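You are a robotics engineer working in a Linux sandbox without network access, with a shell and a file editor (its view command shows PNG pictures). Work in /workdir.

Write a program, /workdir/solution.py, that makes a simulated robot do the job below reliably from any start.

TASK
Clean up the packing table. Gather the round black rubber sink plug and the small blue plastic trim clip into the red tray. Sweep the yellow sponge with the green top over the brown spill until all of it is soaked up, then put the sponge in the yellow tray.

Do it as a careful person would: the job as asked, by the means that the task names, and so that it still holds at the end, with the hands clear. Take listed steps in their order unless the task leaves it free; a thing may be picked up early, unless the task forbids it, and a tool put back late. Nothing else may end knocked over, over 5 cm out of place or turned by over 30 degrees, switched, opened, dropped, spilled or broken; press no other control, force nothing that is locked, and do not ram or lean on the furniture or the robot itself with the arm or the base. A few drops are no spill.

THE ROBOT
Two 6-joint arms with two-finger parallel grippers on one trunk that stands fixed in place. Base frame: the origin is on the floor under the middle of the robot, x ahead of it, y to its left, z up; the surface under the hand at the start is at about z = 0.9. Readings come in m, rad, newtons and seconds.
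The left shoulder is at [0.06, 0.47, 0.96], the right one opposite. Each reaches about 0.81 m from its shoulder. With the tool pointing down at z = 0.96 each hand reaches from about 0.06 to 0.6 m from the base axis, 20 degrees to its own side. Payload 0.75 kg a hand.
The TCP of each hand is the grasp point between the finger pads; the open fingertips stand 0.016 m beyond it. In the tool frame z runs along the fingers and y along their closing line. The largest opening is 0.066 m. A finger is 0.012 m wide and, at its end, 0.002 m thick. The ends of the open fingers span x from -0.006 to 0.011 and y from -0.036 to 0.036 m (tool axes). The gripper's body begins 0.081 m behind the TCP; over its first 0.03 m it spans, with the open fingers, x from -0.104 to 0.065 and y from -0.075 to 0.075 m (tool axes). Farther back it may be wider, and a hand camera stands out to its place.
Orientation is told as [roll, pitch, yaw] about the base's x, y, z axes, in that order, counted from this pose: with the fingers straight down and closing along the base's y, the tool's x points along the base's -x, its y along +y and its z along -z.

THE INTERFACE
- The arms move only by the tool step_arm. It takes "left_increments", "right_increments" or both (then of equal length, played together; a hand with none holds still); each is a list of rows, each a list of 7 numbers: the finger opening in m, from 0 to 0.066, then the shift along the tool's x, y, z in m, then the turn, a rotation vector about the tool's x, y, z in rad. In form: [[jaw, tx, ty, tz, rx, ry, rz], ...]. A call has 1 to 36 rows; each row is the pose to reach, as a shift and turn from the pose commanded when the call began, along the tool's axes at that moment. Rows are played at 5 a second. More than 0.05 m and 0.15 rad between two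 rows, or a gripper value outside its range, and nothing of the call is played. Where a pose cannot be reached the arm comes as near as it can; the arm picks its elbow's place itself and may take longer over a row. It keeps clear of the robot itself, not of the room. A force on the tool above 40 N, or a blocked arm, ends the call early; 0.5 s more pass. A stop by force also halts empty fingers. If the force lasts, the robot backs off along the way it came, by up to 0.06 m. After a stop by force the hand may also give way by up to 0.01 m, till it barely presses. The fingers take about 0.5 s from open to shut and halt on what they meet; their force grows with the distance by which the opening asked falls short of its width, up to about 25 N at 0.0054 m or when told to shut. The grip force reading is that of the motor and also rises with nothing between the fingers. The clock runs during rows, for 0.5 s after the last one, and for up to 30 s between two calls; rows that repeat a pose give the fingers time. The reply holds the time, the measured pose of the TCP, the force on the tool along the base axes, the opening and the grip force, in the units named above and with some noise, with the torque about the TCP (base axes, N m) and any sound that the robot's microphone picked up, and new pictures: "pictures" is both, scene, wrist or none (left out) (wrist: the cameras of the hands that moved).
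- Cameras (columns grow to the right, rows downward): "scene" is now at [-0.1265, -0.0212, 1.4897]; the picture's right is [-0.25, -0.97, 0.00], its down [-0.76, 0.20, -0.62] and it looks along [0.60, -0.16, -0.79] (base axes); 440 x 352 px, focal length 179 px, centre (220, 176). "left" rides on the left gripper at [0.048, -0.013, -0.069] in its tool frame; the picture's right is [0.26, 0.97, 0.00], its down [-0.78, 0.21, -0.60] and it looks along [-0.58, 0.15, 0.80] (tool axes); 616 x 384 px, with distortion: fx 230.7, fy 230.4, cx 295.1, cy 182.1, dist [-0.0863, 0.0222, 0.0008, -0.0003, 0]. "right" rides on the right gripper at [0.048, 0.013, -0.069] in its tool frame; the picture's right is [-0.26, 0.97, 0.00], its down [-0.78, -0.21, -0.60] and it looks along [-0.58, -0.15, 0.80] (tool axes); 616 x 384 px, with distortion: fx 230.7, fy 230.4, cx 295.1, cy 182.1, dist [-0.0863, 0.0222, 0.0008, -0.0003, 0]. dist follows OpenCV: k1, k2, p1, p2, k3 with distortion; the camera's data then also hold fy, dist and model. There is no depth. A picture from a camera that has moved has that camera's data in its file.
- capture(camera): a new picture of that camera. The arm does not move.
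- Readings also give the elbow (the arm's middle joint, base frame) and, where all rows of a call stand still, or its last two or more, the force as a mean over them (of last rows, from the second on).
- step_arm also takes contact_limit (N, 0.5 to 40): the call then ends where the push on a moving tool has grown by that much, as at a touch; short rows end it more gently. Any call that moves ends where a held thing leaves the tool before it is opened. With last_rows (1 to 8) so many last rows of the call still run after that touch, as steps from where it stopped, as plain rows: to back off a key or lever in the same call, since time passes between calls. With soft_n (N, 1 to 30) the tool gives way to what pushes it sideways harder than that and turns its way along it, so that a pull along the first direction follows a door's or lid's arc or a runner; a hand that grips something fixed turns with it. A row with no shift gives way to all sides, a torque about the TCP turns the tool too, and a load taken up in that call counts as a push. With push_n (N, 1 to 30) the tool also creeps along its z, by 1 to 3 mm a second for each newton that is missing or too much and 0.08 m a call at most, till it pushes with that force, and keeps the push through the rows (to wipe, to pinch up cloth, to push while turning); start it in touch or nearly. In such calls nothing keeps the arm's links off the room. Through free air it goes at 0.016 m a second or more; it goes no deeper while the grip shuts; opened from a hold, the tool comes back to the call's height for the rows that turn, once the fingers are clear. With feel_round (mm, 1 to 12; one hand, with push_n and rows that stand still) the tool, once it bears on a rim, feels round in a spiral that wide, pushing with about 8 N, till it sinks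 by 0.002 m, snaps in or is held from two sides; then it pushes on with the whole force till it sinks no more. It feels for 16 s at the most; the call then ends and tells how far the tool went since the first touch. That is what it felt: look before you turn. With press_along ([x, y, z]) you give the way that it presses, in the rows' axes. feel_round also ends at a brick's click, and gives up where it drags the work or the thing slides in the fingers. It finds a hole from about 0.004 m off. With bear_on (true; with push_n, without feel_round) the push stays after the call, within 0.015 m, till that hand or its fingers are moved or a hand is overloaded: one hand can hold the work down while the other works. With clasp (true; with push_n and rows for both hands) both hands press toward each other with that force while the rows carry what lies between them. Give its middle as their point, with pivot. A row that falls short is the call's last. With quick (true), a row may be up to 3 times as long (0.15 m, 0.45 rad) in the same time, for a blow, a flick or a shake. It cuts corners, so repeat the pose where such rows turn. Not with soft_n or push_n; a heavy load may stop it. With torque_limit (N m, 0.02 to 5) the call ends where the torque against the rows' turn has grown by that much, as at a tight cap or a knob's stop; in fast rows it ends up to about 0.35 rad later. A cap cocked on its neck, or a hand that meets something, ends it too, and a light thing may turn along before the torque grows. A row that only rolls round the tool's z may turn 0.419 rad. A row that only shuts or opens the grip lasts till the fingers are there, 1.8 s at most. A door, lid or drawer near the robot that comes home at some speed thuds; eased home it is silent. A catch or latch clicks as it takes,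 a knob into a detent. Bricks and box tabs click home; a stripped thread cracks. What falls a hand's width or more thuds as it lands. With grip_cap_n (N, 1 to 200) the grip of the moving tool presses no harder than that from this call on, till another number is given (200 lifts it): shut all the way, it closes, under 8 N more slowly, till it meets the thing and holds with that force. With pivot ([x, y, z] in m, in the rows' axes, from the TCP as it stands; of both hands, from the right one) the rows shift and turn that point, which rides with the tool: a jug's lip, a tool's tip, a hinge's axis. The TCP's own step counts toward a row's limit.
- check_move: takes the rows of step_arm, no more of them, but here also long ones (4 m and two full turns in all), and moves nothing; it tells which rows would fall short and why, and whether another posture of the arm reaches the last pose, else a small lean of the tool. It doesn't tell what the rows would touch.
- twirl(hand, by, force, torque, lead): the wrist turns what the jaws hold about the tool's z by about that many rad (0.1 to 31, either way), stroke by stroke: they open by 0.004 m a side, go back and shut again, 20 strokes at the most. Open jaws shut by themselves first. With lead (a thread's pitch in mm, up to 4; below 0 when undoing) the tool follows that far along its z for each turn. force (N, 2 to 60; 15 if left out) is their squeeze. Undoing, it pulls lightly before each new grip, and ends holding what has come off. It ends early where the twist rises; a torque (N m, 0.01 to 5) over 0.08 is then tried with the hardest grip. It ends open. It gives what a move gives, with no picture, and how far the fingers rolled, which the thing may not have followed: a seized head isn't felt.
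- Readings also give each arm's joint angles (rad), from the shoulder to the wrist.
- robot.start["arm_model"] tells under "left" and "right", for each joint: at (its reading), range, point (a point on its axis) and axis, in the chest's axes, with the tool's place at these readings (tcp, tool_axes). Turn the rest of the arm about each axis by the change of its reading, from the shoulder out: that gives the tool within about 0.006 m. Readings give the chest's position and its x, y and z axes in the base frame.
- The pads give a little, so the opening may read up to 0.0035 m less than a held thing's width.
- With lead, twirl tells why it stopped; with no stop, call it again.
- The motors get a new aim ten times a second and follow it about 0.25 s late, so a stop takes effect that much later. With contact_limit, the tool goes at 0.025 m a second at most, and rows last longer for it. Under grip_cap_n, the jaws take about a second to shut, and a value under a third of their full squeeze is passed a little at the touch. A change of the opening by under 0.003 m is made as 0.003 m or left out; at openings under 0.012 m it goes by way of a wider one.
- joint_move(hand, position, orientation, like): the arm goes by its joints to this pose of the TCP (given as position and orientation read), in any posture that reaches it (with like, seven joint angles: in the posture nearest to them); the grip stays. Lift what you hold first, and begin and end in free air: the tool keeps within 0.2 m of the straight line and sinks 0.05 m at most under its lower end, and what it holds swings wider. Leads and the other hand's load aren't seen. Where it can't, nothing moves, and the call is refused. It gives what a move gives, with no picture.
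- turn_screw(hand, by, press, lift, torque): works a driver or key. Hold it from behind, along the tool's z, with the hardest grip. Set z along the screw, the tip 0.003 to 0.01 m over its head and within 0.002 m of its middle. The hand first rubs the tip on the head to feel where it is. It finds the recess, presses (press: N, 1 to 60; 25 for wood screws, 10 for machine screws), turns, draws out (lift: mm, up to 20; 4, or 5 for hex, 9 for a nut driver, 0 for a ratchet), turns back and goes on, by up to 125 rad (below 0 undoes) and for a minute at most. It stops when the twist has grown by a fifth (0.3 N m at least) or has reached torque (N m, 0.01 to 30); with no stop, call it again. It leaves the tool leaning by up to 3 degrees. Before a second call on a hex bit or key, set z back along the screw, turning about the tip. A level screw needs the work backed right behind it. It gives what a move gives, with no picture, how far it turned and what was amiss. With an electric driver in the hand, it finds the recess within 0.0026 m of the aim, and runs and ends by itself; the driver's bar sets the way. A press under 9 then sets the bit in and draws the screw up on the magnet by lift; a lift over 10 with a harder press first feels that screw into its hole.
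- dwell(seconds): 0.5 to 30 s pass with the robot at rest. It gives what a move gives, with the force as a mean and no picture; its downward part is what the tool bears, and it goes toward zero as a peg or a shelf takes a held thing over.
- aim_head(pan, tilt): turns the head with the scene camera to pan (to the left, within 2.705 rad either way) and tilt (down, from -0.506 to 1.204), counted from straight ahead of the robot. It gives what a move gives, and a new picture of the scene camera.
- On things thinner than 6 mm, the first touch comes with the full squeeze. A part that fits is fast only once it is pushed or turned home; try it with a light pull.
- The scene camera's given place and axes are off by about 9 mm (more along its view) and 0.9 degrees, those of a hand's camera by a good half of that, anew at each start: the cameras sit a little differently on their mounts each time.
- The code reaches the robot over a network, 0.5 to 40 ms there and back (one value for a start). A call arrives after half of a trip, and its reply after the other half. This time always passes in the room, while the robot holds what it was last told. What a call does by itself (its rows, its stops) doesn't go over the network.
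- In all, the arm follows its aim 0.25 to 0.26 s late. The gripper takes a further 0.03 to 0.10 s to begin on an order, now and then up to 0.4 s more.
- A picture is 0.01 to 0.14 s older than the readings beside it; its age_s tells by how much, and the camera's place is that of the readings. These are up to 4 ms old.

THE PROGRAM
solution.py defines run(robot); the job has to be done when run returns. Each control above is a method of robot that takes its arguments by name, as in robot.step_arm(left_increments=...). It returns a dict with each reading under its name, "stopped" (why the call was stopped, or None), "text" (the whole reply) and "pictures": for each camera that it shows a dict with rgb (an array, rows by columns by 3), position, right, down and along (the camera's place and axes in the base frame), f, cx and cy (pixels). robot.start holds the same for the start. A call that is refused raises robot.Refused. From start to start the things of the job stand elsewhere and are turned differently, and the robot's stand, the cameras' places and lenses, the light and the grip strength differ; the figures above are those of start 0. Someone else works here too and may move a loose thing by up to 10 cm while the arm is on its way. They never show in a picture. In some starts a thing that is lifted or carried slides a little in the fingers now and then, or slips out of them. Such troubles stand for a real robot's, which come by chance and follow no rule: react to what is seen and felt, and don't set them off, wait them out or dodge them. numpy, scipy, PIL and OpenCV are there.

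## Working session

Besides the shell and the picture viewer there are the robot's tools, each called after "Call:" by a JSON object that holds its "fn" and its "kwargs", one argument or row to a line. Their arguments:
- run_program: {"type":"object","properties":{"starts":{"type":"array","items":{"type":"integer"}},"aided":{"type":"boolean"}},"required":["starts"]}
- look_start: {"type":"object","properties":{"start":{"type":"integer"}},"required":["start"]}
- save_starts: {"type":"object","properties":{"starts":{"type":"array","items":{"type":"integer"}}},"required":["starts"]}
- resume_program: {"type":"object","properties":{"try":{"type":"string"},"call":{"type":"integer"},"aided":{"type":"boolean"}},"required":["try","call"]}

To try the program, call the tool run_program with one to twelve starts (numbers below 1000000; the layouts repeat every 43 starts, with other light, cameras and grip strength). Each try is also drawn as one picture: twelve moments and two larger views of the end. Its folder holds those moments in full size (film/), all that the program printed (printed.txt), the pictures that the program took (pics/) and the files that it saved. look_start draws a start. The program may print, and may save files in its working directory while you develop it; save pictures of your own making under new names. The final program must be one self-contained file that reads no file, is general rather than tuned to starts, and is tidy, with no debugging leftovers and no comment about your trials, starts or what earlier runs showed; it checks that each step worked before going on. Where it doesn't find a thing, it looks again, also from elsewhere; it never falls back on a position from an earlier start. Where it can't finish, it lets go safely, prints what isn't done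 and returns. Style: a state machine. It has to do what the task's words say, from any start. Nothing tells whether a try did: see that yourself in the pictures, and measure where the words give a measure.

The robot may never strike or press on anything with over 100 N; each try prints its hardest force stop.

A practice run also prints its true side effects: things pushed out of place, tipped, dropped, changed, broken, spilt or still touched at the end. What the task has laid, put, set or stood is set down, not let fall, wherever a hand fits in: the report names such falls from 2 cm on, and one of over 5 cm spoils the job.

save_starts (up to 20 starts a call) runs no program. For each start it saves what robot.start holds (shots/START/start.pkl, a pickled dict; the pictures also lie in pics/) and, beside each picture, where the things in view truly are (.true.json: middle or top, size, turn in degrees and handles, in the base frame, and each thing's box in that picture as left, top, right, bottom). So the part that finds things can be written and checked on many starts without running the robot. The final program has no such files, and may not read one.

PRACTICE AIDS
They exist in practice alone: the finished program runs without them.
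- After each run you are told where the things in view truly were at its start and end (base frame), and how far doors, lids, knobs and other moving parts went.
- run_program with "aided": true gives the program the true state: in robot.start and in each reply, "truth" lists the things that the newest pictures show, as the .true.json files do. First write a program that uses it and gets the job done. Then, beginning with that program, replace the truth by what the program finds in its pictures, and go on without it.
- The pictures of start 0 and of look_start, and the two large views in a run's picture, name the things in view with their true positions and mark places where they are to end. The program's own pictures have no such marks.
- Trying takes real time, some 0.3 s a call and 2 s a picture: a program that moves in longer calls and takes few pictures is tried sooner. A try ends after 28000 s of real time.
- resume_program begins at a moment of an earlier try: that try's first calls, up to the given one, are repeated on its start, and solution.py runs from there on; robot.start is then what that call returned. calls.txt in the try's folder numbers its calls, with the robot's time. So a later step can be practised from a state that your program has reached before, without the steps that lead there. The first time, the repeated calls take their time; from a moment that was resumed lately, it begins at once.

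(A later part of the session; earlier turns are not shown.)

View /workdir/runs/057_start258/film.png

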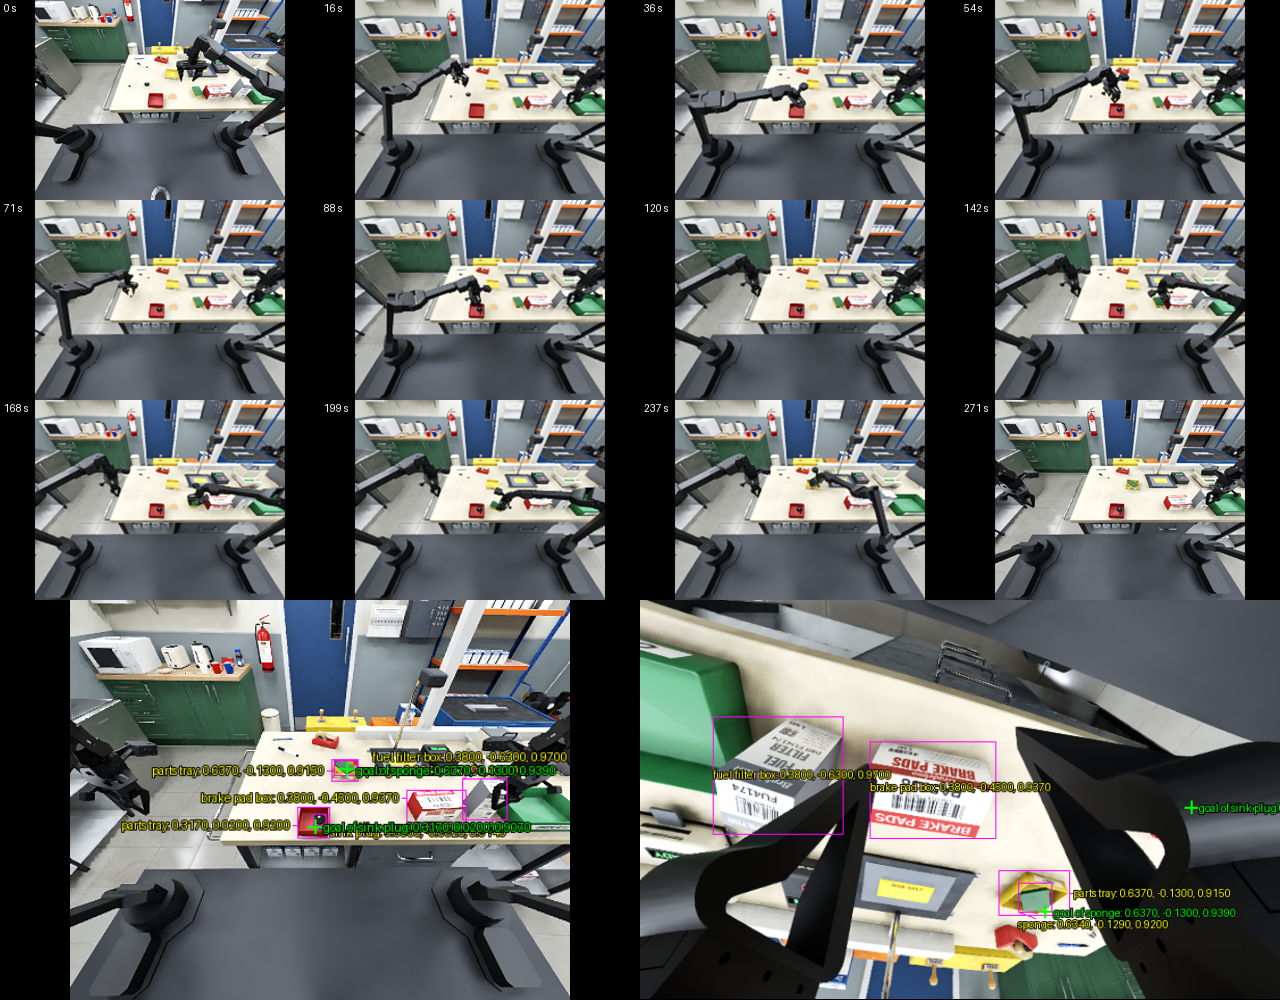

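```bash
cd /workdir; sed -n 90,135p runs/057_start258/trace.txt | cut -c1-170; python3 -c "
from PIL import Image
fs=['058_left','065_left','069_left','074_left']
im=Image.new('RGB',(1232,768))
for i,f in enumerate(fs): im.paste(Image.open(f'runs/057_start258/pics/{f}.png'),(616*(i%2),384*(i//2)))
im.save('tmp/a.png')"
```

```text
  #40 l t=72.1 n=3 p=[0.4909, 0.2457, 0.9213] o=[0.003, 0.002, -0.056] F=[2.84, -1.23, 5.53] w=0.0418 ff=0.1 pic   
  #41 l t=73.2 n=3 p=[0.4907, 0.2461, 0.9165] o=[0.007, 0.01, -0.056] F=[-1.05, 0.53, 5.19] w=0.0418 ff=0.1 pic   
  #42 l t=74.4 n=3 p=[0.4909, 0.2459, 0.9164] o=[0.007, 0.009, -0.056] F=[-0.43, -0.03, 11.51] w=0.0422 ff=0.6 pic   
  #43 l t=75.3 n=2 p=[0.4909, 0.2459, 0.9164] o=[0.007, 0.009, -0.056] F=[-5.3, 4.0, 7.4] w=0.0422 ff=0.2 pic   
    lowered, off [ 0.0002  0.0005  0.0039 -0.0006 -0.0008  0.0025]
  #44 l t=77.4 n=3 p=[0.4916, 0.2509, 0.9162] o=[0.014, 0.012, -0.049] F=[-2.38, 3.08, 10.61] w=0.0197 ff=13.7 pic {'grip_cap_n': 15}  
  #45 l t=78.4 n=2 p=[0.4906, 0.2479, 0.9173] o=[0.005, 0.016, -0.051] F=[-13.3, 7.0, -2.8] w=0.0201 ff=5.1 pic {'grip_cap_n': 4}  
STATE SET_DOWN_PART
  #46 l t=82.7 n=19 p=[0.3028, 0.0588, 0.9981] o=[0.009, 0.028, -1.033] F=[-9.84, 16.98, -6.63] w=0.0201 ff=4.5 pic   
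    fit red tray [0.3203 0.0208 1.4993] err [1.2 0.3] 0.003 match 0.56 misfit 0.58 shown 0.61 belied 0.08
    see red tray  [0.3203 0.0208 1.4993] twist [ 0.9 -0.2 -0.1] rise 0.0065
    choose: slack 0.0350 room 0.0050 cost -0.0150
  #47 l t=86.3 n=5 p=[0.3196, 0.0396, 0.9898] o=[0.0, 0.012, -1.246] F=[-8.8, 13.9, -8.0] w=0.0 ff=0.2 pic  stopped in row 4 (left hand): the held thing left the tool; th
SETBACK the trim clip slipped out of the fingers
  #48 l t=88.4 n=3 p=[0.3194, 0.0401, 0.9901] o=[0.0, 0.016, -1.246] F=[-6.95, 11.22, -5.35] w=0.0061 ff=0.1 pic   
  #49 l t=89.4 n=2 p=[0.3197, 0.0395, 0.9906] o=[0.0, 0.012, -1.246] F=[-5.9, 10.2, -6.6] w=0.0061 ff=0.1 pic   
  #50 l t=91.1 n=2 p=[0.3194, 0.04, 0.9914] o=[0.0, 0.016, -1.246] F=[-5.54, 9.23, -4.75] w=0.066 ff=0.0 pic   
STATE FIND_PART
  #51 l t=93.0 n=7 p=[0.3071, 0.0454, 1.0669] o=[-0.009, -0.075, -1.044] F=[8.68, -14.11, 2.42] w=0.066 ff=0.0 pic   
    fit red tray [ 0.3234  0.0208 -0.0715] err [-1.3 -1.2] -0.0026 match 0.94 misfit 0.37 shown 0.90 belied 0.01
    see red tray  [ 0.3234  0.0208 -0.0715] twist [-0.4 -1.4 -0. ] rise 0.0038
    in tray? trim clip [ 0.3066 -0.0055  2.618 ] 0.69 beyond -0.0206
STATE FIND_TRAY
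  #52 r t=97.5 n=19 p=[0.5745, -0.1828, 1.0581] o=[0.009, -0.503, 0.508] F=[-18.91, -10.83, -7.53] w=0.066 ff=0.0 pic   
    calibrate right 2 [ 0.0022  0.0027 -0.0067] 0.0003
    calibrate right 3 [ 0.0022  0.0027 -0.0067] 0.0003
    fit yellow tray [ 0.645  -0.1335  1.3776] err [-0.7 -3.6] 0.0065 match 0.72 misfit 0.17 shown 0.94 belied 0.05
    see yellow tray  [ 0.645  -0.1335  1.3776] twist [-0.7 -3.6  0. ] rise 0.0065
  #53 r t=99.4 n=6 p=[0.584, -0.1688, 0.9815] o=[0.053, -0.452, 0.498] F=[4.65, 3.43, 7.34] w=0.066 ff=0.1 pic   
    calibrate right 4 [ 0.002   0.0026 -0.0065] 0.0004
    calibrate right 5 [ 0.002   0.0026 -0.0065] 0.0004
    fit yellow tray [ 0.6476 -0.1361  1.3795] err [-1.1 -0.6] -0.0009 match 0.73 misfit 0.64 shown 0.76 belied 0.19
    see yellow tray  [ 0.6476 -0.1361  1.3795] twist [-1.8 -4.2  0. ] rise 0.0056
  #54 l t=102.2 n=11 p=[0.3312, 0.2673, 1.0917] o=[-0.027, 0.016, -0.997] F=[10.58, -8.86, 4.94] w=0.066 ff=0.1 pic   
    fit yellow tray [ 0.6429 -0.1433  1.3978] err [-0.7  0.2] -0.0028 match 0.97 misfit 0.18 shown 0.85 belied 0.15
    see yellow tray  [ 0.6429 -0.1433  1.3978] twist [-1.1 -1.2 -0. ] rise 0.0010
STATE MAP_SPILL
  #55 l t=105.5 n=13 p=[0.2212, 0.4719, 1.1158] o=[-0.014, 0.012, -0.499] F=[8.53, -0.86, 6.02] w=0.066 ff=0.1 pic   
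  #56 r t=110.4 n=22 p=[0.2213, -0.472, 1.1347] o=[0.075, 0.04, 0.501] F=[8.67, 1.02, 7.7] w=0.066 ff=0.1 pic   
  #57 aim_head {'pan': 0.0, 'tilt': 0.8}
    spill None [ 0.3884 -0.107 ] [0.056 0.064] 768
  #58 l t=116.6 n=23 p=[0.3463, -0.0301, 1.0532] o=[-0.005, -0.423, -1.044] F=[-9.98, 18.24, -8.54] w=0.066 ff=0.1 pic   
    fit red tray [0.3235 0.0193 1.5016] err [-0.5 -0.3] -0.0002 match 0.14 misfit 0.18 shown 0.03 belied 0.00
    spill left [ 0.3746 -0.1107] [0.064 0.074] 927
  #59 l t=120.3 n=15 p=[0.3317, 0.2675, 1.0947] o=[-0.019, 0.024, -1.002] F=[10.7, -8.95, 5.0] w=0.066 ff=0.1 pic   
  #60 r t=124.2 n=17 p=[0.3641, -0.125, 1.061] o=[0.077, 0.028, 0.845] F=[-13.44, -15.07, -10.29] w=0.066 ff=0.1 pic   
```

View /workdir/tmp/a.png

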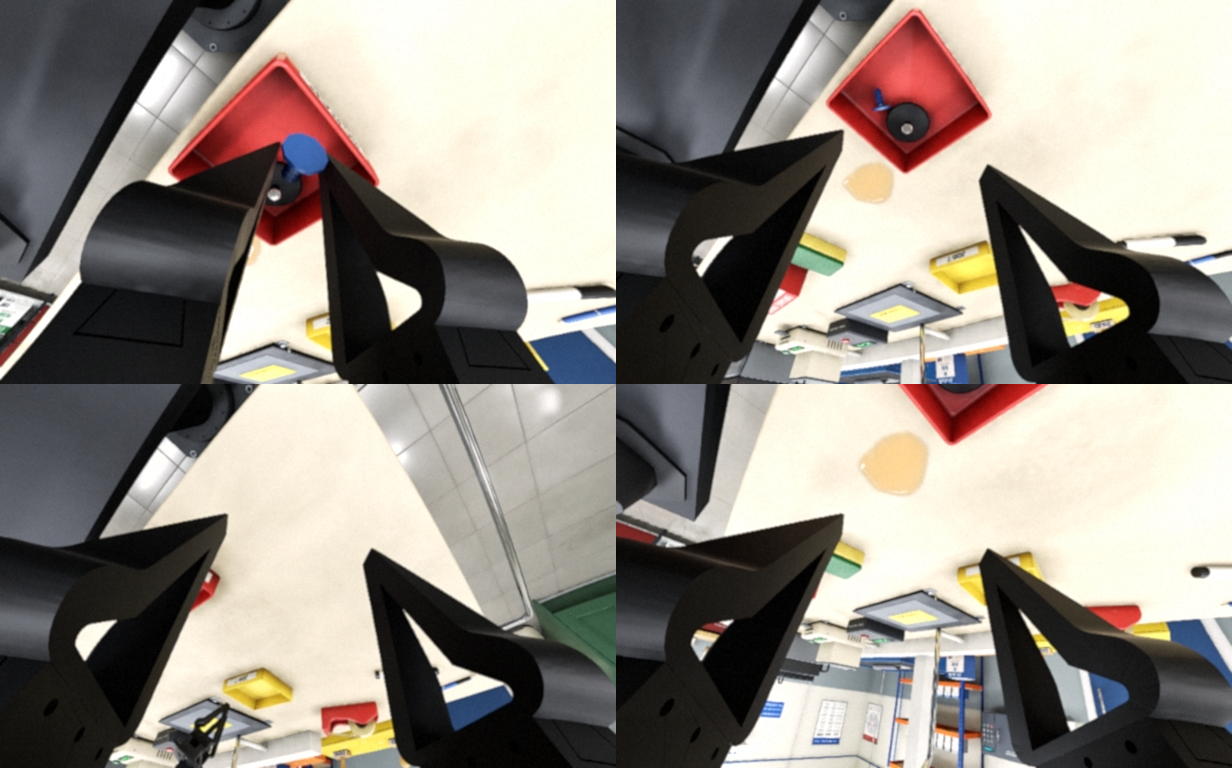

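```bash
cd /workdir; cat src/a_geometry.py src/c_arm.py
```

```text
"""Clean up the packing table.

A state machine gathers the sink plug and the trim clip into the red tray, wipes up the spill with the sponge
and lays the sponge in the yellow tray. Things are found by fitting their outlines to the pictures.

A pose is [x, y, z, yaw, lean, roll] of the TCP; a place is [x, y, yaw] of a thing on the table.
"""
import itertools
import math
import re
from collections import Counter
from dataclasses import dataclass
from enum import Enum, auto

import cv2
import numpy as np
from scipy.ndimage import map_coordinates
from scipy.optimize import least_squares
from scipy.spatial.transform import Rotation

TABLE = 0.9
OPEN = 0.066
PUSHING = 0.035
TIP = 0.016
WALL = 0.003
SAG = 0.03
SPONGE_CARRY = 0.07 + SAG
STAIN_GRID = 0.002
GRIP_HEIGHT = 0.012
GREEN_FROM = 0.026
SPONGE_SQUEEZE = 0.046
LEAST_SLACK, AMPLE_SLACK = 0.008, 0.035
MOST_LEAN = 1.0
CALIBRATIONS = 5
COARSE = (0.04, 0.04, 0.005)
FINE = (0.015, 0.015, 0.003)
UP = np.array([0.0, 0.0, 1.0])
DOWN = np.diag([-1.0, 1.0, -1.0])
X, Y, Z, YAW, LEAN, ROLL = range(6)


# ---------------------------------------------------------------- geometry

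def rot(vector):
    return cv2.Rodrigues(np.asarray(vector, float))[0]


def wrap(angle, period=2 * math.pi):
    return (angle + period / 2) % period - period / 2


def placed(points, place):
    return points @ rot(UP * place[2]).T + [place[X], place[Y], TABLE]


def heading(angle):
    return np.array([math.cos(angle), math.sin(angle)])


def distance(a, b):
    return math.hypot(a[X] - b[X], a[Y] - b[Y])


def in_frame(points, place):
    """The points' x and y along and across a place."""
    return (np.asarray(points)[..., :2] - place[:2]) @ rot(UP * place[2])[:2, :2]


def tool_axes(pose):
    angles = np.asarray(pose)[..., [ROLL, LEAN, YAW]] * [1, -1, 1]
    return Rotation.from_euler("xyz", angles).as_matrix() @ DOWN


def pointing(xy, height, yaw, lean=0.0, back=0.0):
    """The pose that puts the fingertips so high over xy, drawn back along the fingers by `back`."""
    tips = np.array([xy[X], xy[Y], TABLE + height])
    return np.r_[tips - (TIP + back) * np.r_[heading(yaw) * math.sin(lean), -math.cos(lean)], yaw, lean, 0.0]


def shifted(pose, up=0.0, ahead=0.0, left=0.0):
    step = ahead * heading(pose[YAW]) + left * heading(pose[YAW] + math.pi / 2)
    return pose + [*step, up, 0, 0, 0]


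def drawn_back(pose, back):
    return pose - np.r_[back * tool_axes(pose)[:, Z], 0, 0, 0]


def hull(points):
    return points[cv2.convexHull(points.astype(np.float32), returnPoints=False)[:, 0]]


def outside(points, polygon):
    """How far each point lies outside a convex polygon; negative inside."""
    edge = np.roll(polygon, -1, 0) - polygon
    normal = np.c_[edge[:, 1], -edge[:, 0]] / (np.linalg.norm(edge, axis=1)[:, None] + 1e-12)
    return (points @ normal.T - (polygon * normal).sum(1)).max(1)


def overlap(a, b):
    a, b = (1000 * a).astype(np.float32), (1000 * b).astype(np.float32)
    common = cv2.intersectConvexConvex(a, b)[0]
    return common / max(cv2.contourArea(a) + cv2.contourArea(b) - common, 1e-6)


def centroid(polygon):
    m = cv2.moments((1000 * polygon).astype(np.float32))
    return np.array([m["m10"], m["m01"]]) / (1000 * m["m00"]) if m["m00"] else polygon.mean(0)


# ---------------------------------------------------------------- the things

def slab(length, width, radius, heights):
    arc = np.linspace(0, math.pi / 2, 5)
    corner = np.c_[length / 2 - radius * (1 - np.cos(arc)), width / 2 - radius * (1 - np.sin(arc))]
    ring = np.vstack([corner * signs for signs in ((1, 1), (-1, 1), (-1, -1), (1, -1))])
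    return np.vstack([np.c_[ring, np.full(len(ring), z)] for z in heights])


def rings(*sections):
    arc = np.linspace(0, 2 * math.pi, 24, endpoint=False)
    return np.vstack([np.c_[r * np.cos(arc), r * np.sin(arc), np.full(24, z)] for r, z in sections])


def toppled(points, angle, shift):
    return points @ rot([0, angle, 0]).T + shift


@dataclass(frozen=True, eq=False)
class Thing:
    """A thing's convex parts that show its colour, the turn after which it looks the same, and its shape when upset."""
    name: str
    colour: str
    parts: tuple
    period: float
    upset: "Thing" = None

    @property
    def size(self):
        """Half the length, half the width and the height."""
        return np.abs(np.vstack(self.parts)).max(0)

    def placed(self, place):
        return [placed(part, place) for part in self.parts]

    def gap(self, points, place, hollow=False):
        """How far points are from the thing, or from its walls where they are to go inside it."""
        aside = (np.abs(in_frame(points, place)) - self.size[:2]).max(-1)
        return np.maximum(-aside - WALL if hollow else aside, points[..., Z] - TABLE - self.size[Z])

    def holds(self, place, other):
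        return bool((np.abs(in_frame(other, place)) < self.size[:2] - WALL).all())


DISC = rings((0.021, 0.0), (0.0235, 0.009), (0.0235, 0.011))
HEAD_AND_STEM = rings((0.0097, 0.0), (0.0097, 0.002)), rings((0.004, 0.002), (0.0043, 0.0175), (0.001, 0.021))
UPSET_PLUG = Thing("sink plug", "dark", (toppled(DISC, 2.57, [-0.004, 0, 0.0215]),), 2 * math.pi)
UPSET_CLIP = Thing("trim clip", "blue", HEAD_AND_STEM, 0.0)
PLUG = Thing("sink plug", "dark", (DISC,), 0.0, UPSET_PLUG)
CLIP = Thing("trim clip", "blue", tuple(toppled(p, 1.91, [-0.0085, 0, 0.0098]) for p in HEAD_AND_STEM), 2 * math.pi, UPSET_CLIP)
SPONGE = Thing("sponge", "green", (slab(0.095, 0.065, 0.008, (GREEN_FROM, 0.032)),), math.pi)
RED_TRAY = Thing("red tray", "red", (slab(0.11, 0.11, 0.004, (0.0, 0.04)),), math.pi / 2)
YELLOW_TRAY = Thing("yellow tray", "yellow", (slab(0.12, 0.12, 0.004, (0.0, 0.03)),), math.pi / 2)
CARTON = Thing("brake pad box", "red", (slab(0.16, 0.09, 0.001, (0.0, 0.075)),), math.pi)
CARTON_END = Thing("end of the brake pad box", "red", (slab(0.002, 0.09, 0.0005, (0.0, 0.075)),), math.pi)


# ---------------------------------------------------------------- one arm

class Setback(Exception):
    """A step did not work out."""


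class Hand:
    """One arm with its camera. Poses are corrected by what the pictures tell of the readings' errors."""

    def __init__(self, robot, side):
        self.robot, self.side, self.jaw = robot, side, OPEN
        model = robot.start["arm_model"][side]
        joints = np.array(model["point"]) + robot.start["chest position"]
        self.shoulder = joints[1]
        self.upper_arm = np.linalg.norm(joints[3] - joints[1])
        self.forearm = np.linalg.norm(joints[5] - joints[3])
        self.length = np.linalg.norm(np.array(model["tcp"]) - model["point"][5])
        self.twist, self.rise = np.eye(3), 0.0
        self.mount, self.calibrations, self.backdrop = np.zeros(3), 0, 0.0
        self.load, self.places, self.shapes = None, {}, {}
        self.read(robot.start)
        self.sent = self.reading
        self.look()

    def read(self, reply):
        axes = Rotation.from_euler("xyz", reply[self.side + "_orientation"]).as_matrix() @ DOWN
        self.reading = (np.array(reply[self.side + "_position"], float), axes)
        self.force = np.array(reply.get(self.side + "_mean force", reply[self.side + "_force"]))
        self.width = reply[self.side + "_grip_width"]
        self.squeeze = reply[self.side + "_finger_force"]
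        self.picture = (reply.get("pictures") or {}).get(self.side)

    def bearing(self, xy):
        return math.atan2(xy[Y] - self.shoulder[Y], xy[X] - self.shoulder[X])

    def to_pose(self, position, axes):
        roll, pitch, yaw = Rotation.from_matrix(self.twist @ axes @ DOWN).as_euler("xyz")
        bearing = self.bearing(position)
        return np.r_[position + UP * self.rise, bearing + wrap(yaw - bearing), -pitch, roll]

    def from_pose(self, pose):
        return pose[..., :3] - UP * self.rise, self.twist.T @ tool_axes(pose)

    @property
    def pose(self):
        return self.to_pose(*self.reading)

    @property
    def tips(self):
        return drawn_back(self.pose, -TIP)[:3]

    @property
    def aim(self):
        return self.to_pose(*self.sent)

    def slack(self, poses):
        """For each pose, the arm's length to spare, up to what is ample; negative where the wrist can't bend so."""
        position, axes = self.from_pose(poses)
        wrist = position - self.length * axes[..., Z] - self.shoulder
        span = np.linalg.norm(wrist, axis=1)
        bearing = np.arctan2(wrist[:, Y], wrist[:, X])
        elbow = (span ** 2 + self.forearm ** 2 - self.upper_arm ** 2) / (2 * span * self.forearm)
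        slope = np.arcsin(wrist[:, Z] / span) - np.arccos(np.clip(elbow, -1, 1))
        forearm = np.c_[np.cos(bearing) * np.cos(slope), np.sin(bearing) * np.cos(slope), np.sin(slope)]
        bends = (span > 0.2) & ((forearm * axes[..., Z]).sum(1) > math.cos(2.15)) & (np.abs(poses[:, YAW] - bearing) < 2.7)
        return np.where(bends, np.minimum(self.upper_arm + self.forearm - span, AMPLE_SLACK), -1.0)

    def within_reach(self, pose, enough=AMPLE_SLACK):
        """The pose tilted away from the shoulder, and if need be drawn in, by as little as leaves the arm enough slack."""
        bearing = self.bearing(pose)
        tilts = np.arange(0, max(0.9 - pose[LEAN], 0.05), 0.01)
        poses = pose + np.outer(tilts, [0, 0, 0, 0, math.cos(bearing - pose[YAW]), math.sin(bearing - pose[YAW])])
        slack = np.minimum(self.slack(poses), enough)
        lack = np.clip(LEAST_SLACK - slack.max(), 0, 0.04)
        return poses[np.argmax(slack)] - np.r_[lack * heading(bearing), 0, 0, 0, 0]

    def above(self, xy, back):
        """A pose from which the camera has xy in full view, with the fingertips so far from it."""
        yaw = self.bearing(xy)
        poses = np.array([pointing(xy[:2] - 0.1 * back * heading(yaw), 0, yaw, lean, back) for lean in np.arange(0, 1.0, 0.02)])
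        slack = self.slack(poses)
        if slack.max() < LEAST_SLACK:
            raise Setback("it lies out of reach")
        return poses[np.argmax(slack)]

    def holding(self):
        if self.load is SPONGE:
            return self.squeeze > 1.5
        return self.load is not None and self.width > 0.003

    def move(self, *waypoints, jaw=None, stride=0.03, rest=1, look=False, **options):
        """Goes straight from waypoint to waypoint. Raises a Setback when blocked or when the load is lost."""
        self.jaw = self.jaw if jaw is None else float(np.clip(jaw, 0, OPEN))
        path = [self.aim]
        for goal in waypoints:
            change = goal - path[-1]
            count = math.ceil(max(np.linalg.norm(change[:3]), 0.23 * np.abs(change[3:]).sum(), stride) / stride)
            path += list(np.linspace(path[-1], goal, count + 1)[1:])
        path = path[1:] + [path[-1]] * rest
        for first in range(0, len(path), 36):
            origin, axes = self.sent
            part = [self.from_pose(pose) for pose in path[first:first + 36]]
            rows = [[self.jaw, *(axes.T @ (p - origin)), *Rotation.from_matrix(axes.T @ a).as_rotvec()] for p, a in part]
            pictures = "wrist" if look and first + 36 >= len(path) else "none"
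            reply = self.robot.step_arm(**{self.side + "_increments": np.array(rows).tolist()}, pictures=pictures, **options)
            self.read(reply)
            stopped = reply["stopped"] or ("out of reach" if "out of reach" in reply["text"] else "")
            self.sent = self.reading if stopped else part[-1]
            if self.load and not self.holding():
                raise Setback(f"the {self.load.name} slipped out of the fingers")
            false_alarm = re.search(r"row (\d+).*held thing", stopped)
            if false_alarm and waypoints:
                return self.move(*path[first + int(false_alarm[1]):], stride=stride, look=look)
            if stopped and waypoints:
                raise Setback(f"the {self.side} arm was stopped on its way")

    def nudge(self, goal, **options):
        """Moves by what the readings lack of the goal, which makes up for the soft joints."""
        self.move(self.aim + goal - self.pose, **options)

    def settle(self, goal):
        for _ in range(4):
            self.nudge(goal)
            if np.abs(goal - self.pose)[:3].max() < 0.002:
                return

    def creep(self, tips):
        """Goes slowly up or down, without the jump of a joint that has stuck, till the fingertips are at this z."""
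        way = np.sign(tips - self.tips[Z])
        for _ in range(20):
            if way * (tips - self.tips[Z]) < 0.001:
                return
            self.move(self.within_reach(shifted(self.aim, up=0.005 * way)), stride=0.002)

    def travel(self, goal, height=0.1 + SAG, **options):
        """Goes to a pose with the TCP at least so high over the table on the way."""
        start, end = (shifted(pose, up=max(0.0, TABLE + height - pose[Z])) for pose in (self.aim, goal))
        count = 2 + int(distance(start, end) / 0.06 + abs(end[YAW] - start[YAW]) / 0.5)
        route = [self.within_reach(pose) for pose in np.linspace(start, end, count)]
        self.move(*route, self.within_reach(goal), **options)

    def rise_by(self, height, **options):
        pressing = max(0.0, self.pose[Z] - self.aim[Z])
        self.move(self.within_reach(shifted(self.aim, up=height + pressing)), **options)

    def lower(self, goal, beyond=0.008):
        """Comes down to a pose, or a little beyond, till the hand meets something. Gives the height left over."""
        enough = self.slack(goal[None])[0]
        for _ in range(20):
            before = self.pose[Z]
            left = before - goal[Z]
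            if left < 0.001 - beyond:
                break
            step = float(np.clip(left - 0.004, 0.004, 0.01))
            if left > 0.008:
                self.nudge(self.within_reach(shifted(goal, up=left - step), enough), rest=2)
            else:
                self.move(shifted(self.aim, up=-step), rest=2)
            if before - self.pose[Z] < 0.6 * step and self.force[Z] > 9:
                self.move(shifted(self.aim, up=min((self.force[Z] - 7) / 2300, 0.008)))
                break
        dbg('    lowered, off', self.pose - goal)
        return self.pose[Z] - goal[Z]

    def brush(self, path, jaw):
        """Comes down at the start of a path and follows it slowly, pushing along what lies in the way."""
        self.travel(shifted(path[0], up=0.04 + SAG), height=0.12 + SAG, jaw=jaw)
        if self.lower(shifted(path[0], up=-0.003), beyond=0.0) > 0.012:
            raise Setback("the fingers met something on their way down")
        self.creep(self.tips[Z] + 0.003)
        for pose in path[1:]:
            self.nudge(pose, stride=0.005)
        self.rise_by(0.05, stride=0.01)
        self.move(jaw=OPEN)

    def release(self, opening=OPEN):
        self.load = None
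        self.move(jaw=opening, rest=3)

    def shift_jaw(self, opening, still):
        """Changes the opening while the left (1) or the right (-1) finger stays where it is."""
        for jaw in np.linspace(self.jaw, opening, 5)[1:]:
            self.move(shifted(self.aim, left=still * (self.jaw - jaw) / 2), jaw=jaw)

    def look(self):
        if self.picture is None:
            self.move(look=True)
        view = View(self.picture)
        position, axes = self.reading
        if self.width > OPEN - 0.001:
            if self.calibrations < CALIBRATIONS:
                self.backdrop = np.maximum(self.backdrop, view.image.max(2))
                self.calibrate(view)
            view.hidden = cv2.dilate((self.backdrop < 0.55).astype(np.uint8), np.ones((3, 3))) > 0
        view.pivot = position + UP * self.rise
        view.position = view.pivot + self.twist @ (view.position - position + axes @ self.mount)
        view.axes = self.twist @ view.axes
        return view

    def calibrate(self, view):
        """Finds where the camera sits on the hand from the corners of the two open fingertips."""
        position, axes = self.reading
        dark = cv2.resize(self.backdrop, None, fx=4, fy=4) < 0.55
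        corners = []
        for inward, left in ((1, 95), (-1, 295)):
            window = dark[4 * 60:4 * 220, 4 * left:4 * (left + 200)].astype(np.uint8)
            count, labels, stats, _ = cv2.connectedComponentsWithStats(window)
            if count < 2:
                return
            v, u = np.nonzero(labels == 1 + np.argmax(stats[1:, cv2.CC_STAT_AREA]))
            sideways = 1.0 if (inward == 1) == (self.side == "left") else 0.2
            k = np.argmax(inward * sideways * u - v)
            corners.append([(u[k] - 1.5) / 4 + left, (v[k] - 1.5) / 4 + 60])
        rays = view.rays(corners) @ axes
        pair = np.column_stack([-rays[0], rays[1]])
        depths = np.linalg.lstsq(pair, [0, OPEN, 0], rcond=None)[0]
        mount = np.array([0.006, 0.0, TIP]) - depths @ rays / 2 - axes.T @ (view.position - position)
        if np.linalg.norm(pair @ depths - [0, OPEN, 0]) < 0.0015 and np.linalg.norm(mount) < 0.028:
            self.mount = mount
            self.calibrations += 1
        dbg('    calibrate', self.side, self.calibrations, mount, np.linalg.norm(pair @ depths - [0, OPEN, 0]).round(4))

    def see(self, thing, near, doubt=FINE):
        """The thing's place in the hand's picture, or None. What the fit tells of the hand's errors is kept."""
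        view, fit = self.look(), None
        if thing in (PLUG, CLIP):  # It may lie partly behind a tray.
            view.hidden |= view.mask("red") | view.mask("yellow")
            fit = measure(view, thing, doubt, near)
        fit = fit or measure(self.look(), thing, doubt, near)
        if fit is None:
            return None
        self.twist = rot([fit.error[X], fit.error[Y], 0]) @ self.twist
        self.rise += fit.error[Z]
        self.places[thing], self.shapes[thing] = fit.place, fit.shape
        dbg('    see', thing.name, 'UPSET' * (fit.shape is not thing), fit.place, 'twist', np.degrees(cv2.Rodrigues(self.twist)[0].ravel()).round(1), 'rise %.4f' % self.rise)
        return fit.place

    def confirm(self, thing, within=0.012):
        """Measures a thing anew. Raises a Setback unless it is still where it was."""
        before = self.places[thing]
        place = self.see(thing, before)
        if place is None or distance(place, before) > within:
            raise Setback(f"the {thing.name} is not where it was")
        return place

    def sponge_ahead(self, level):
        """How far ahead of the fingertips the sponge's middle is. `level` is a pose in which it lay on the table."""
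        view, pose = self.look(), self.pose
        turn = tool_axes(level) @ tool_axes(pose).T
        view.position, view.axes = level[:3] + turn @ (view.position - pose[:3]), turn @ view.axes
        rows, columns = np.nonzero(view.mask("green"))
        top = view.on_table(np.c_[columns, rows], GREEN_FROM) if len(rows) else np.empty((0, 2))
        points = in_frame(top, drawn_back(level, -TIP)[[X, Y, YAW]])
        along = points[(np.abs(points[:, Y]) < 0.015) & (np.abs(points[:, X]) < 0.1), X]
        if len(along) < 200:
            raise Setback("the sponge is not between the fingers")
        dbg('    ahead', np.percentile(along, 0.5) + SPONGE.size[X], np.percentile(along, 99.5) - SPONGE.size[X])
        return float(np.percentile(along, 0.5) + SPONGE.size[X])

    @property
    def obstacles(self):
        return {thing: self.places[thing] for thing in (RED_TRAY, YELLOW_TRAY, CARTON) if thing in self.places}
```

```bash
cd /workdir; cat src/b_seeing.py
```

```text
# ---------------------------------------------------------------- seeing

def thicker_than(pixels, mask):
    return cv2.morphologyEx(mask.astype(np.uint8), cv2.MORPH_OPEN, np.ones((pixels, pixels))) > 0


class View:
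    """One picture, scaled so that the table is white, with its camera."""

    def __init__(self, picture):
        self.position = np.array(picture["position"], float)
        self.pivot = self.position
        self.axes = np.column_stack([picture["right"], picture["down"], picture["along"]])
        self.f = picture["f"]
        self.lens = np.array([[self.f, 0, picture["cx"]], [0, picture.get("fy", self.f), picture["cy"]], [0, 0, 1]])
        self.dist = np.array(picture.get("dist", np.zeros(5)), float)
        rgb = np.asarray(picture["rgb"], np.float32)
        sample = rgb[::4, ::4].reshape(-1, 3)
        pale = sample[sample.min(1) >= 0.65 * sample.max(1)]
        white = np.median(pale[pale.max(1) >= np.percentile(pale.max(1), 70)], 0)
        self.image = cv2.GaussianBlur(rgb, (0, 0), 0.6) / np.maximum(white, 1)
        self.clipped = rgb >= 250
        self.hidden = np.zeros(rgb.shape[:2], bool)

    def mask(self, colour):
        r, g, b = cv2.split(self.image)
        high = self.image.max(2)
        if colour == "red":
            found = thicker_than(3, (r - np.maximum(g, b) > 0.25 * r) & (r > 0.2) & (g - b < 0.3 * (r - b)))
        elif colour == "green":
            found = (g - np.maximum(r, b) > 0.02 + 0.05 * g) & (g > 0.12)
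        elif colour == "yellow":
            found = (np.minimum(r, g) - b > 0.3 * high) & (high > 0.35) & (g > 0.7 * r) & (g < 1.15 * r)
        elif colour == "foam":
            found = (np.minimum(r, g) - b > 0.1 * high) & (high > 0.35) & (g > 0.8 * r) & (g < 1.15 * r)
        elif colour == "blue":
            found = (b - r > 0.07 + 0.1 * b) & (b > 1.08 * g)
        elif self.position[Z] > TABLE + 0.4:
            found = (high < 0.55) & (high - self.image.min(2) < 0.13)
        else:  # From near by, shadows show and have to be told from black.
            found = thicker_than(5, (high < 0.45) & (high - self.image.min(2) < 0.13))
        return found & ~self.hidden

    def flat(self, pixels):
        """Pixels as points on the ideal picture plane at distance 1."""
        pixels = np.asarray(pixels, float).reshape(-1, 1, 2)
        return cv2.undistortPointsIter(pixels, self.lens, self.dist, None, None, (3, 20, 1e-7))[:, 0]

    def rays(self, pixels):
        flat = self.flat(pixels)
        return np.c_[flat, np.ones(len(flat))] @ self.axes.T

    def on_table(self, pixels, height=0.0):
        rays = self.rays(pixels)
        reach = (TABLE + height - self.position[Z]) / np.minimum(rays[:, Z], -1e-3)
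        return self.position[:2] + rays[:, :2] * reach[:, None]

    def project(self, points, error=(0.0, 0.0, 0.0)):
        """Points on the ideal picture plane, given the camera's error: tilt about x, tilt about y, height."""
        tilt = rot([error[X], error[Y], 0])
        position = self.pivot + tilt @ (self.position - self.pivot) + UP * error[Z]
        seen = (points - position) @ (tilt @ self.axes)
        return seen[:, :2] / np.maximum(seen[:, 2:], 1e-3)

    def silhouette(self, points, error=(0.0, 0.0, 0.0)):
        return hull(self.project(points, error))

    def sample(self, layer, flat, missing=0.0):
        """What a layer of the picture holds at points of the ideal picture plane."""
        rays = np.c_[np.clip(flat, -3, 3), np.ones(len(flat))]
        pixels = cv2.projectPoints(rays, np.zeros(3), np.zeros(3), self.lens, self.dist)[0][:, 0]
        return map_coordinates(layer.astype(np.float32), pixels.T[::-1], order=1, cval=missing)

    def blobs(self, colour):
        contours, links = cv2.findContours(self.mask(colour).astype(np.uint8), cv2.RETR_CCOMP, cv2.CHAIN_APPROX_NONE)
        return [c[:, 0] for k, c in enumerate(contours) if links[0, k, 3] < 0 and len(c) >= 4]

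    def edge(self, contour, convex, contrast=0.15):
        """A blob's outline to a fraction of a pixel, without the stretches where it is hidden or fades into shadow."""
        tangent = (np.roll(contour, -2, 0) - np.roll(contour, 2, 0)).astype(float)
        normal = np.c_[-tangent[:, 1], tangent[:, 0]] / (np.linalg.norm(tangent, axis=1)[:, None] + 1e-9)
        across = contour[:, None] + np.linspace(-3, 4, 15)[None, :, None] * normal[:, None]
        where = [across[..., 1], across[..., 0]]
        colour = np.stack([map_coordinates(c, where, order=1, mode="nearest") for c in cv2.split(self.image)], -1)
        inner, outer = colour[:, :2].mean(1), colour[:, -2:].mean(1)
        step = inner - outer
        share = np.einsum("ijk,ik->ij", colour - outer[:, None], step) / ((step ** 2).sum(1)[:, None] + 1e-9)
        points = contour + normal * (np.clip(share, 0, 1).sum(1) * 0.5 - 3.25)[:, None]
        good = (outer.max(1) > 0.4) & (np.abs(step).max(1) > contrast)
        good &= map_coordinates(self.hidden.astype(float), where, order=0, cval=1.0).max(1) == 0
        if convex:
            border = cv2.convexHull(contour)
            good &= np.array([cv2.pointPolygonTest(border, (float(u), float(v)), True) < 2 for u, v in contour])
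        return points[good]


@dataclass
class Blob:
    place: np.ndarray
    match: float
    contour: np.ndarray


@dataclass
class Fit:
    shape: Thing
    place: np.ndarray
    error: np.ndarray
    misfit: float


def in_work_area(xy):
    return 0.15 < xy[X] < 0.80 and abs(xy[Y]) < 0.6


def candidates(view, thing):
    """The blobs of the thing's colour, best first by how well they match its outline at their distance."""
    middle = np.vstack(thing.parts)[:, Z].mean()
    found = []
    for contour in view.blobs(thing.colour):
        border = hull((contour[:, None] + [[-0.5, 0], [0.5, 0], [0, -0.5], [0, 0.5]]).reshape(-1, 2))
        xy = view.on_table(centroid(border), middle)[0]
        shape = view.flat(border)
        extent = np.ptp(shape, axis=0).max() / np.ptp(view.project(np.vstack(thing.placed([*xy, 0]))), axis=0).max()
        if not (in_work_area(xy) and 0.25 < extent < 3):
            continue
        filled = (cv2.contourArea(contour) + len(contour) / 2) / cv2.contourArea(border.astype(np.float32))
        best = Blob(np.r_[xy, 0], 0.0, contour)
        for yaw in np.arange(0, max(thing.period, 0.1), math.pi / 18):
            model = view.silhouette(np.vstack(thing.placed([*xy, yaw])))
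            match = min(1.0, filled / 0.7) * overlap(shape, model + centroid(shape) - centroid(model))
            if match > best.match:
                best = Blob(np.r_[xy, yaw], match, contour)
        found.append(best)
    return sorted(found, key=lambda blob: -blob.match)


def fit_outline(view, thing, points, start, doubt):
    """Fits the thing's place, and the camera's error within its doubt, to points of an outline."""
    def misfit(x):
        return view.f * np.min([outside(points, view.silhouette(part, x[3:])) for part in thing.placed(x)], 0)

    def cost(x):
        off = misfit(x)
        robust = np.sign(off) * np.sqrt(2 * np.log1p(off ** 2 / 2))
        return np.r_[robust * math.sqrt(min(1.0, 30 / len(points))) / 0.6, x[3:] / doubt, x[2] - start[2]]

    scale = [0.002, 0.002, 0.05, 0.01, 0.01, 0.002]
    x = least_squares(cost, np.r_[start, 0, 0, 0], x_scale=scale, max_nfev=40).x
    return Fit(thing, x[:3], x[3:], float(np.percentile(np.abs(misfit(x)), 65)))


def inner_points(view, thing, place, error=(0.0, 0.0, 0.0)):
    shapes = [view.silhouette(part, error) for part in thing.placed(place)]
    low, high = np.vstack(shapes).min(0), np.vstack(shapes).max(0)
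    grid = low + (high - low) * np.mgrid[0:1:30j, 0:1:30j].reshape(2, -1).T
    return grid[np.min([outside(grid, shape) for shape in shapes], 0) <= 0]


def support(view, thing, fit):
    """The shares of a fitted thing's silhouette that show its colour, and that show something else."""
    points = inner_points(view, thing, fit.place, fit.error)
    if len(points) == 0:
        return 0.0, 1.0
    coloured = view.mask(thing.colour)
    legible = coloured | ~view.clipped[..., :2].all(2)
    other = legible & ~coloured & ~view.hidden & (view.image.max(2) > 0.4)
    total = max(view.sample(legible, points).sum(), 0.5 * len(points))
    return view.sample(coloured, points).sum() / total, view.sample(other, points).sum() / total


def measure(view, thing, doubt, near=None, within=0.16):
    """The best fit of the thing in a picture, or None where nothing there bears it out."""
    blobs = [b for b in candidates(view, thing) if b.match > 0.12 and (near is None or distance(b.place, near) < within)]
    for blob in blobs[:3]:
        points = view.edge(blob.contour, len(thing.parts) == 1, 0.33 if thing.colour == "dark" else 0.15)
        if len(points) < 12:
            continue
        turns = np.arange(0, max(thing.period, 0.1), min(thing.period, math.pi) / 3 or 1.0)
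        starts = [blob.place + [0, 0, turn] for turn in turns] + ([] if near is None else [np.array(near)])
        fit = min((fit_outline(view, thing, view.flat(points), start, doubt) for start in starts), key=lambda f: f.misfit)
        shown, belied = support(view, thing, fit)
        dbg('    fit', thing.name, fit.place, 'err', np.degrees(fit.error[:2]).round(1), round(fit.error[2], 4), 'match %.2f misfit %.2f shown %.2f belied %.2f' % (blob.match, fit.misfit, shown, belied))
        allowed = 0.7 + 0.0005 * view.f / np.linalg.norm(view.position - [*fit.place[:2], TABLE])
        if fit.misfit < allowed and shown > 0.25 + belied / 4 and belied < 0.4 and (np.abs(fit.error) < 4 * np.array(doubt) + 0.01).all():
            return fit
    return thing.upset and measure(view, thing.upset, doubt, near, within)


def refine_carton(view, place):
    """The carton's place by its red end and bands, where the picture shows enough of them."""
    points = inner_points(view, CARTON, place)
    for contour in sorted(view.blobs("red"), key=len, reverse=True)[:3]:
        edge = view.edge(contour, convex=True)
        if len(edge) > 100 and (outside(points, hull(view.flat(contour))) < 0).mean() > 0.1:
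            fit = fit_outline(view, CARTON, view.flat(edge), place, (0.003, 0.003, 0.001))
            dbg('    carton', place, fit.place, round(fit.misfit, 2))
            if fit.misfit < 1.0 and distance(fit.place, place) < 0.05:
                return fit.place
    return place


def stains(view, centre, radius, level, places):
    """The brown patches of table round a centre, each as its table points and the area that has the spill's full colour."""
    steps = np.arange(-radius, radius, STAIN_GRID)
    grid = np.stack(np.meshgrid(steps, steps, indexing="ij"), -1).reshape(-1, 2) + centre[:2]
    flat = view.project(np.c_[grid, np.full(len(grid), TABLE)])
    strong = (view.image.min(2) < 0.45 * view.image.max(2)) | (view.image.max(2) < 0.55) | view.mask("red")
    bare = view.sample(cv2.dilate(strong.astype(np.uint8), np.ones((5, 5))), flat, missing=1.0) < 0.5
    for thing in {YELLOW_TRAY, SPONGE} & set(places):
        box = slab(*(2 * thing.size[:2] + 0.025), 0.01, (0.0, thing.size[Z]))
        bare &= outside(flat, view.silhouette(placed(box, places[thing]))) > 0
    if not bare.any():
        return []
    r, g, b = (view.sample(layer, flat) for layer in cv2.split(view.image))
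    tint = (r - b) / np.maximum(r, 0.1) - 0.4 * (1 - r)  # A shadow is brown too, but only as far as it is dark.
    tint -= max(np.median(tint[bare]), 0.0)
    hue = (g - b) / np.maximum(r - b, 0.01)
    hue = np.where(view.sample(view.clipped[..., 0], flat) > 0.5, np.minimum(hue, 0.8), hue)  # Overexposed, it is yellow.
    found = bare & (tint > level) & (hue > 0.45) & (hue < 0.9)
    full = (tint > 0.23) & (hue < 0.82)
    count, labels = cv2.connectedComponents(found.reshape(len(steps), -1).astype(np.uint8))
    patches = [np.flatnonzero(labels == k) for k in range(1, count)]
    return [(grid[patch], full[patch].sum() * STAIN_GRID ** 2) for patch in patches if len(patch) >= 4]


def find_spill(view, centre, radius, places):
    """The spill nearest to a centre as table points, or None. A glint may split it into several patches."""
    patches = [(points, full) for points, full in stains(view, centre, radius, 0.16, places)
               if full > 0.00004 and np.ptp(points, axis=0).max() < 0.16]
    large = [points.mean(0) for points, full in patches if full > 0.001]
    main = min(large, key=lambda middle: distance(middle, centre), default=None)
    if main is None or distance(main, centre) > radius:
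        return None
    return np.vstack([points for points, _ in patches if distance(points.mean(0), main) < 0.06])


def remains_of(view, spill, places):
    """What is still brown where the spill was, as table points."""
    border = hull(spill)
    patches = [points for points, full in stains(view, spill.mean(0), 0.1, 0.1, places)
               if outside(points, border).min() < (0.04 if full > 0.00004 else 0.005)]
    return np.vstack([np.empty((0, 2)), *patches])


@dataclass
class Lie:
    """How the sponge lies: the middle of its top, and the top's normal."""
    top: np.ndarray
    normal: np.ndarray

    def level(self, tilt):
        return self.normal[Z] > math.cos(tilt) and self.top[Z] < TABLE + SPONGE.size[Z] + 0.018

    def lifted_from(self, resting):
        raised = self.top[Z] - resting.top[Z]
        return raised > 0.008 or (raised > 0.001 and np.linalg.norm(self.normal - resting.normal) > 0.09)


def sponge_lie(view, near):
    """The lie of the sponge near a place, however it leans, or None."""
    view.pivot = np.r_[near[:2], TABLE + SPONGE.size[Z]]
    fit = measure(view, SPONGE, (0.2, 0.2, 0.015), near)
    if fit is None:
        return None
    tilt = rot([fit.error[X], fit.error[Y], 0])
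    lie = Lie(view.pivot + tilt.T @ [*(fit.place[:2] - near[:2]), -fit.error[Z]], tilt.T @ UP)
    dbg('    lie', lie.top, lie.normal[:2], 'tilt %.1f' % math.degrees(math.acos(lie.normal[Z])))
    return lie


def rough_lie(view, near):
    """The lie of a steeply leaning or standing sponge near a place, by matching its pad and its foam, or None."""
    best, lie = 0.55, None
    for (length, width), tilt in itertools.product(((0.065, 0.095), (0.095, 0.065)), (0.0, 0.45, 0.75, math.pi / 2)):
        height = length / 2 * math.sin(tilt) + SPONGE.size[Z] * math.cos(tilt)
        grid = np.c_[near[:2] + 0.002 * np.mgrid[-90:91, -90:91].reshape(2, -1).T, np.full(181 ** 2, TABLE + height)]
        green = view.sample(view.mask("green"), view.project(grid)) > 0.5
        if green.sum() < 50:
            continue
        grid = grid[np.abs(grid - np.median(grid[green], 0)).max(1) < 0.08]
        grid = grid[view.sample(view.hidden, view.project(grid), missing=1.0) < 0.5]
        flat = view.project(grid)
        green, yellow = (view.sample(view.mask(colour), flat) > 0.5 for colour in ("green", "foam"))
        layers = [slab(length, width, 0.008, np.array(z) - SPONGE.size[Z]) for z in ((GREEN_FROM, SPONGE.size[Z]), (0, GREEN_FROM))]
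        for yaw in np.arange(0, 2 * math.pi, math.pi / 36) if green.any() else ():
            turn, top = rot(UP * yaw) @ rot([0, tilt, 0]), grid[green].mean(0)
            for _ in range(3):
                pad, foam = (outside(flat, view.silhouette(layer @ turn.T + top)) < 0 for layer in layers)
                pad, foam = (pad, foam & ~pad) if turn[:, Z] @ (view.position - top) > 0 else (pad & ~foam, foam)
                top = top + grid[green].mean(0) - grid[pad].mean(0) if pad.any() else top
            match = ((pad & green).sum() + (foam & yellow).sum() / 2) / ((pad | green).sum() + foam.sum() / 2)
            if match > best:
                best, lie = match, Lie(top, turn[:, Z])
    dbg('    rough', lie, round(best, 2))
    return lie
```

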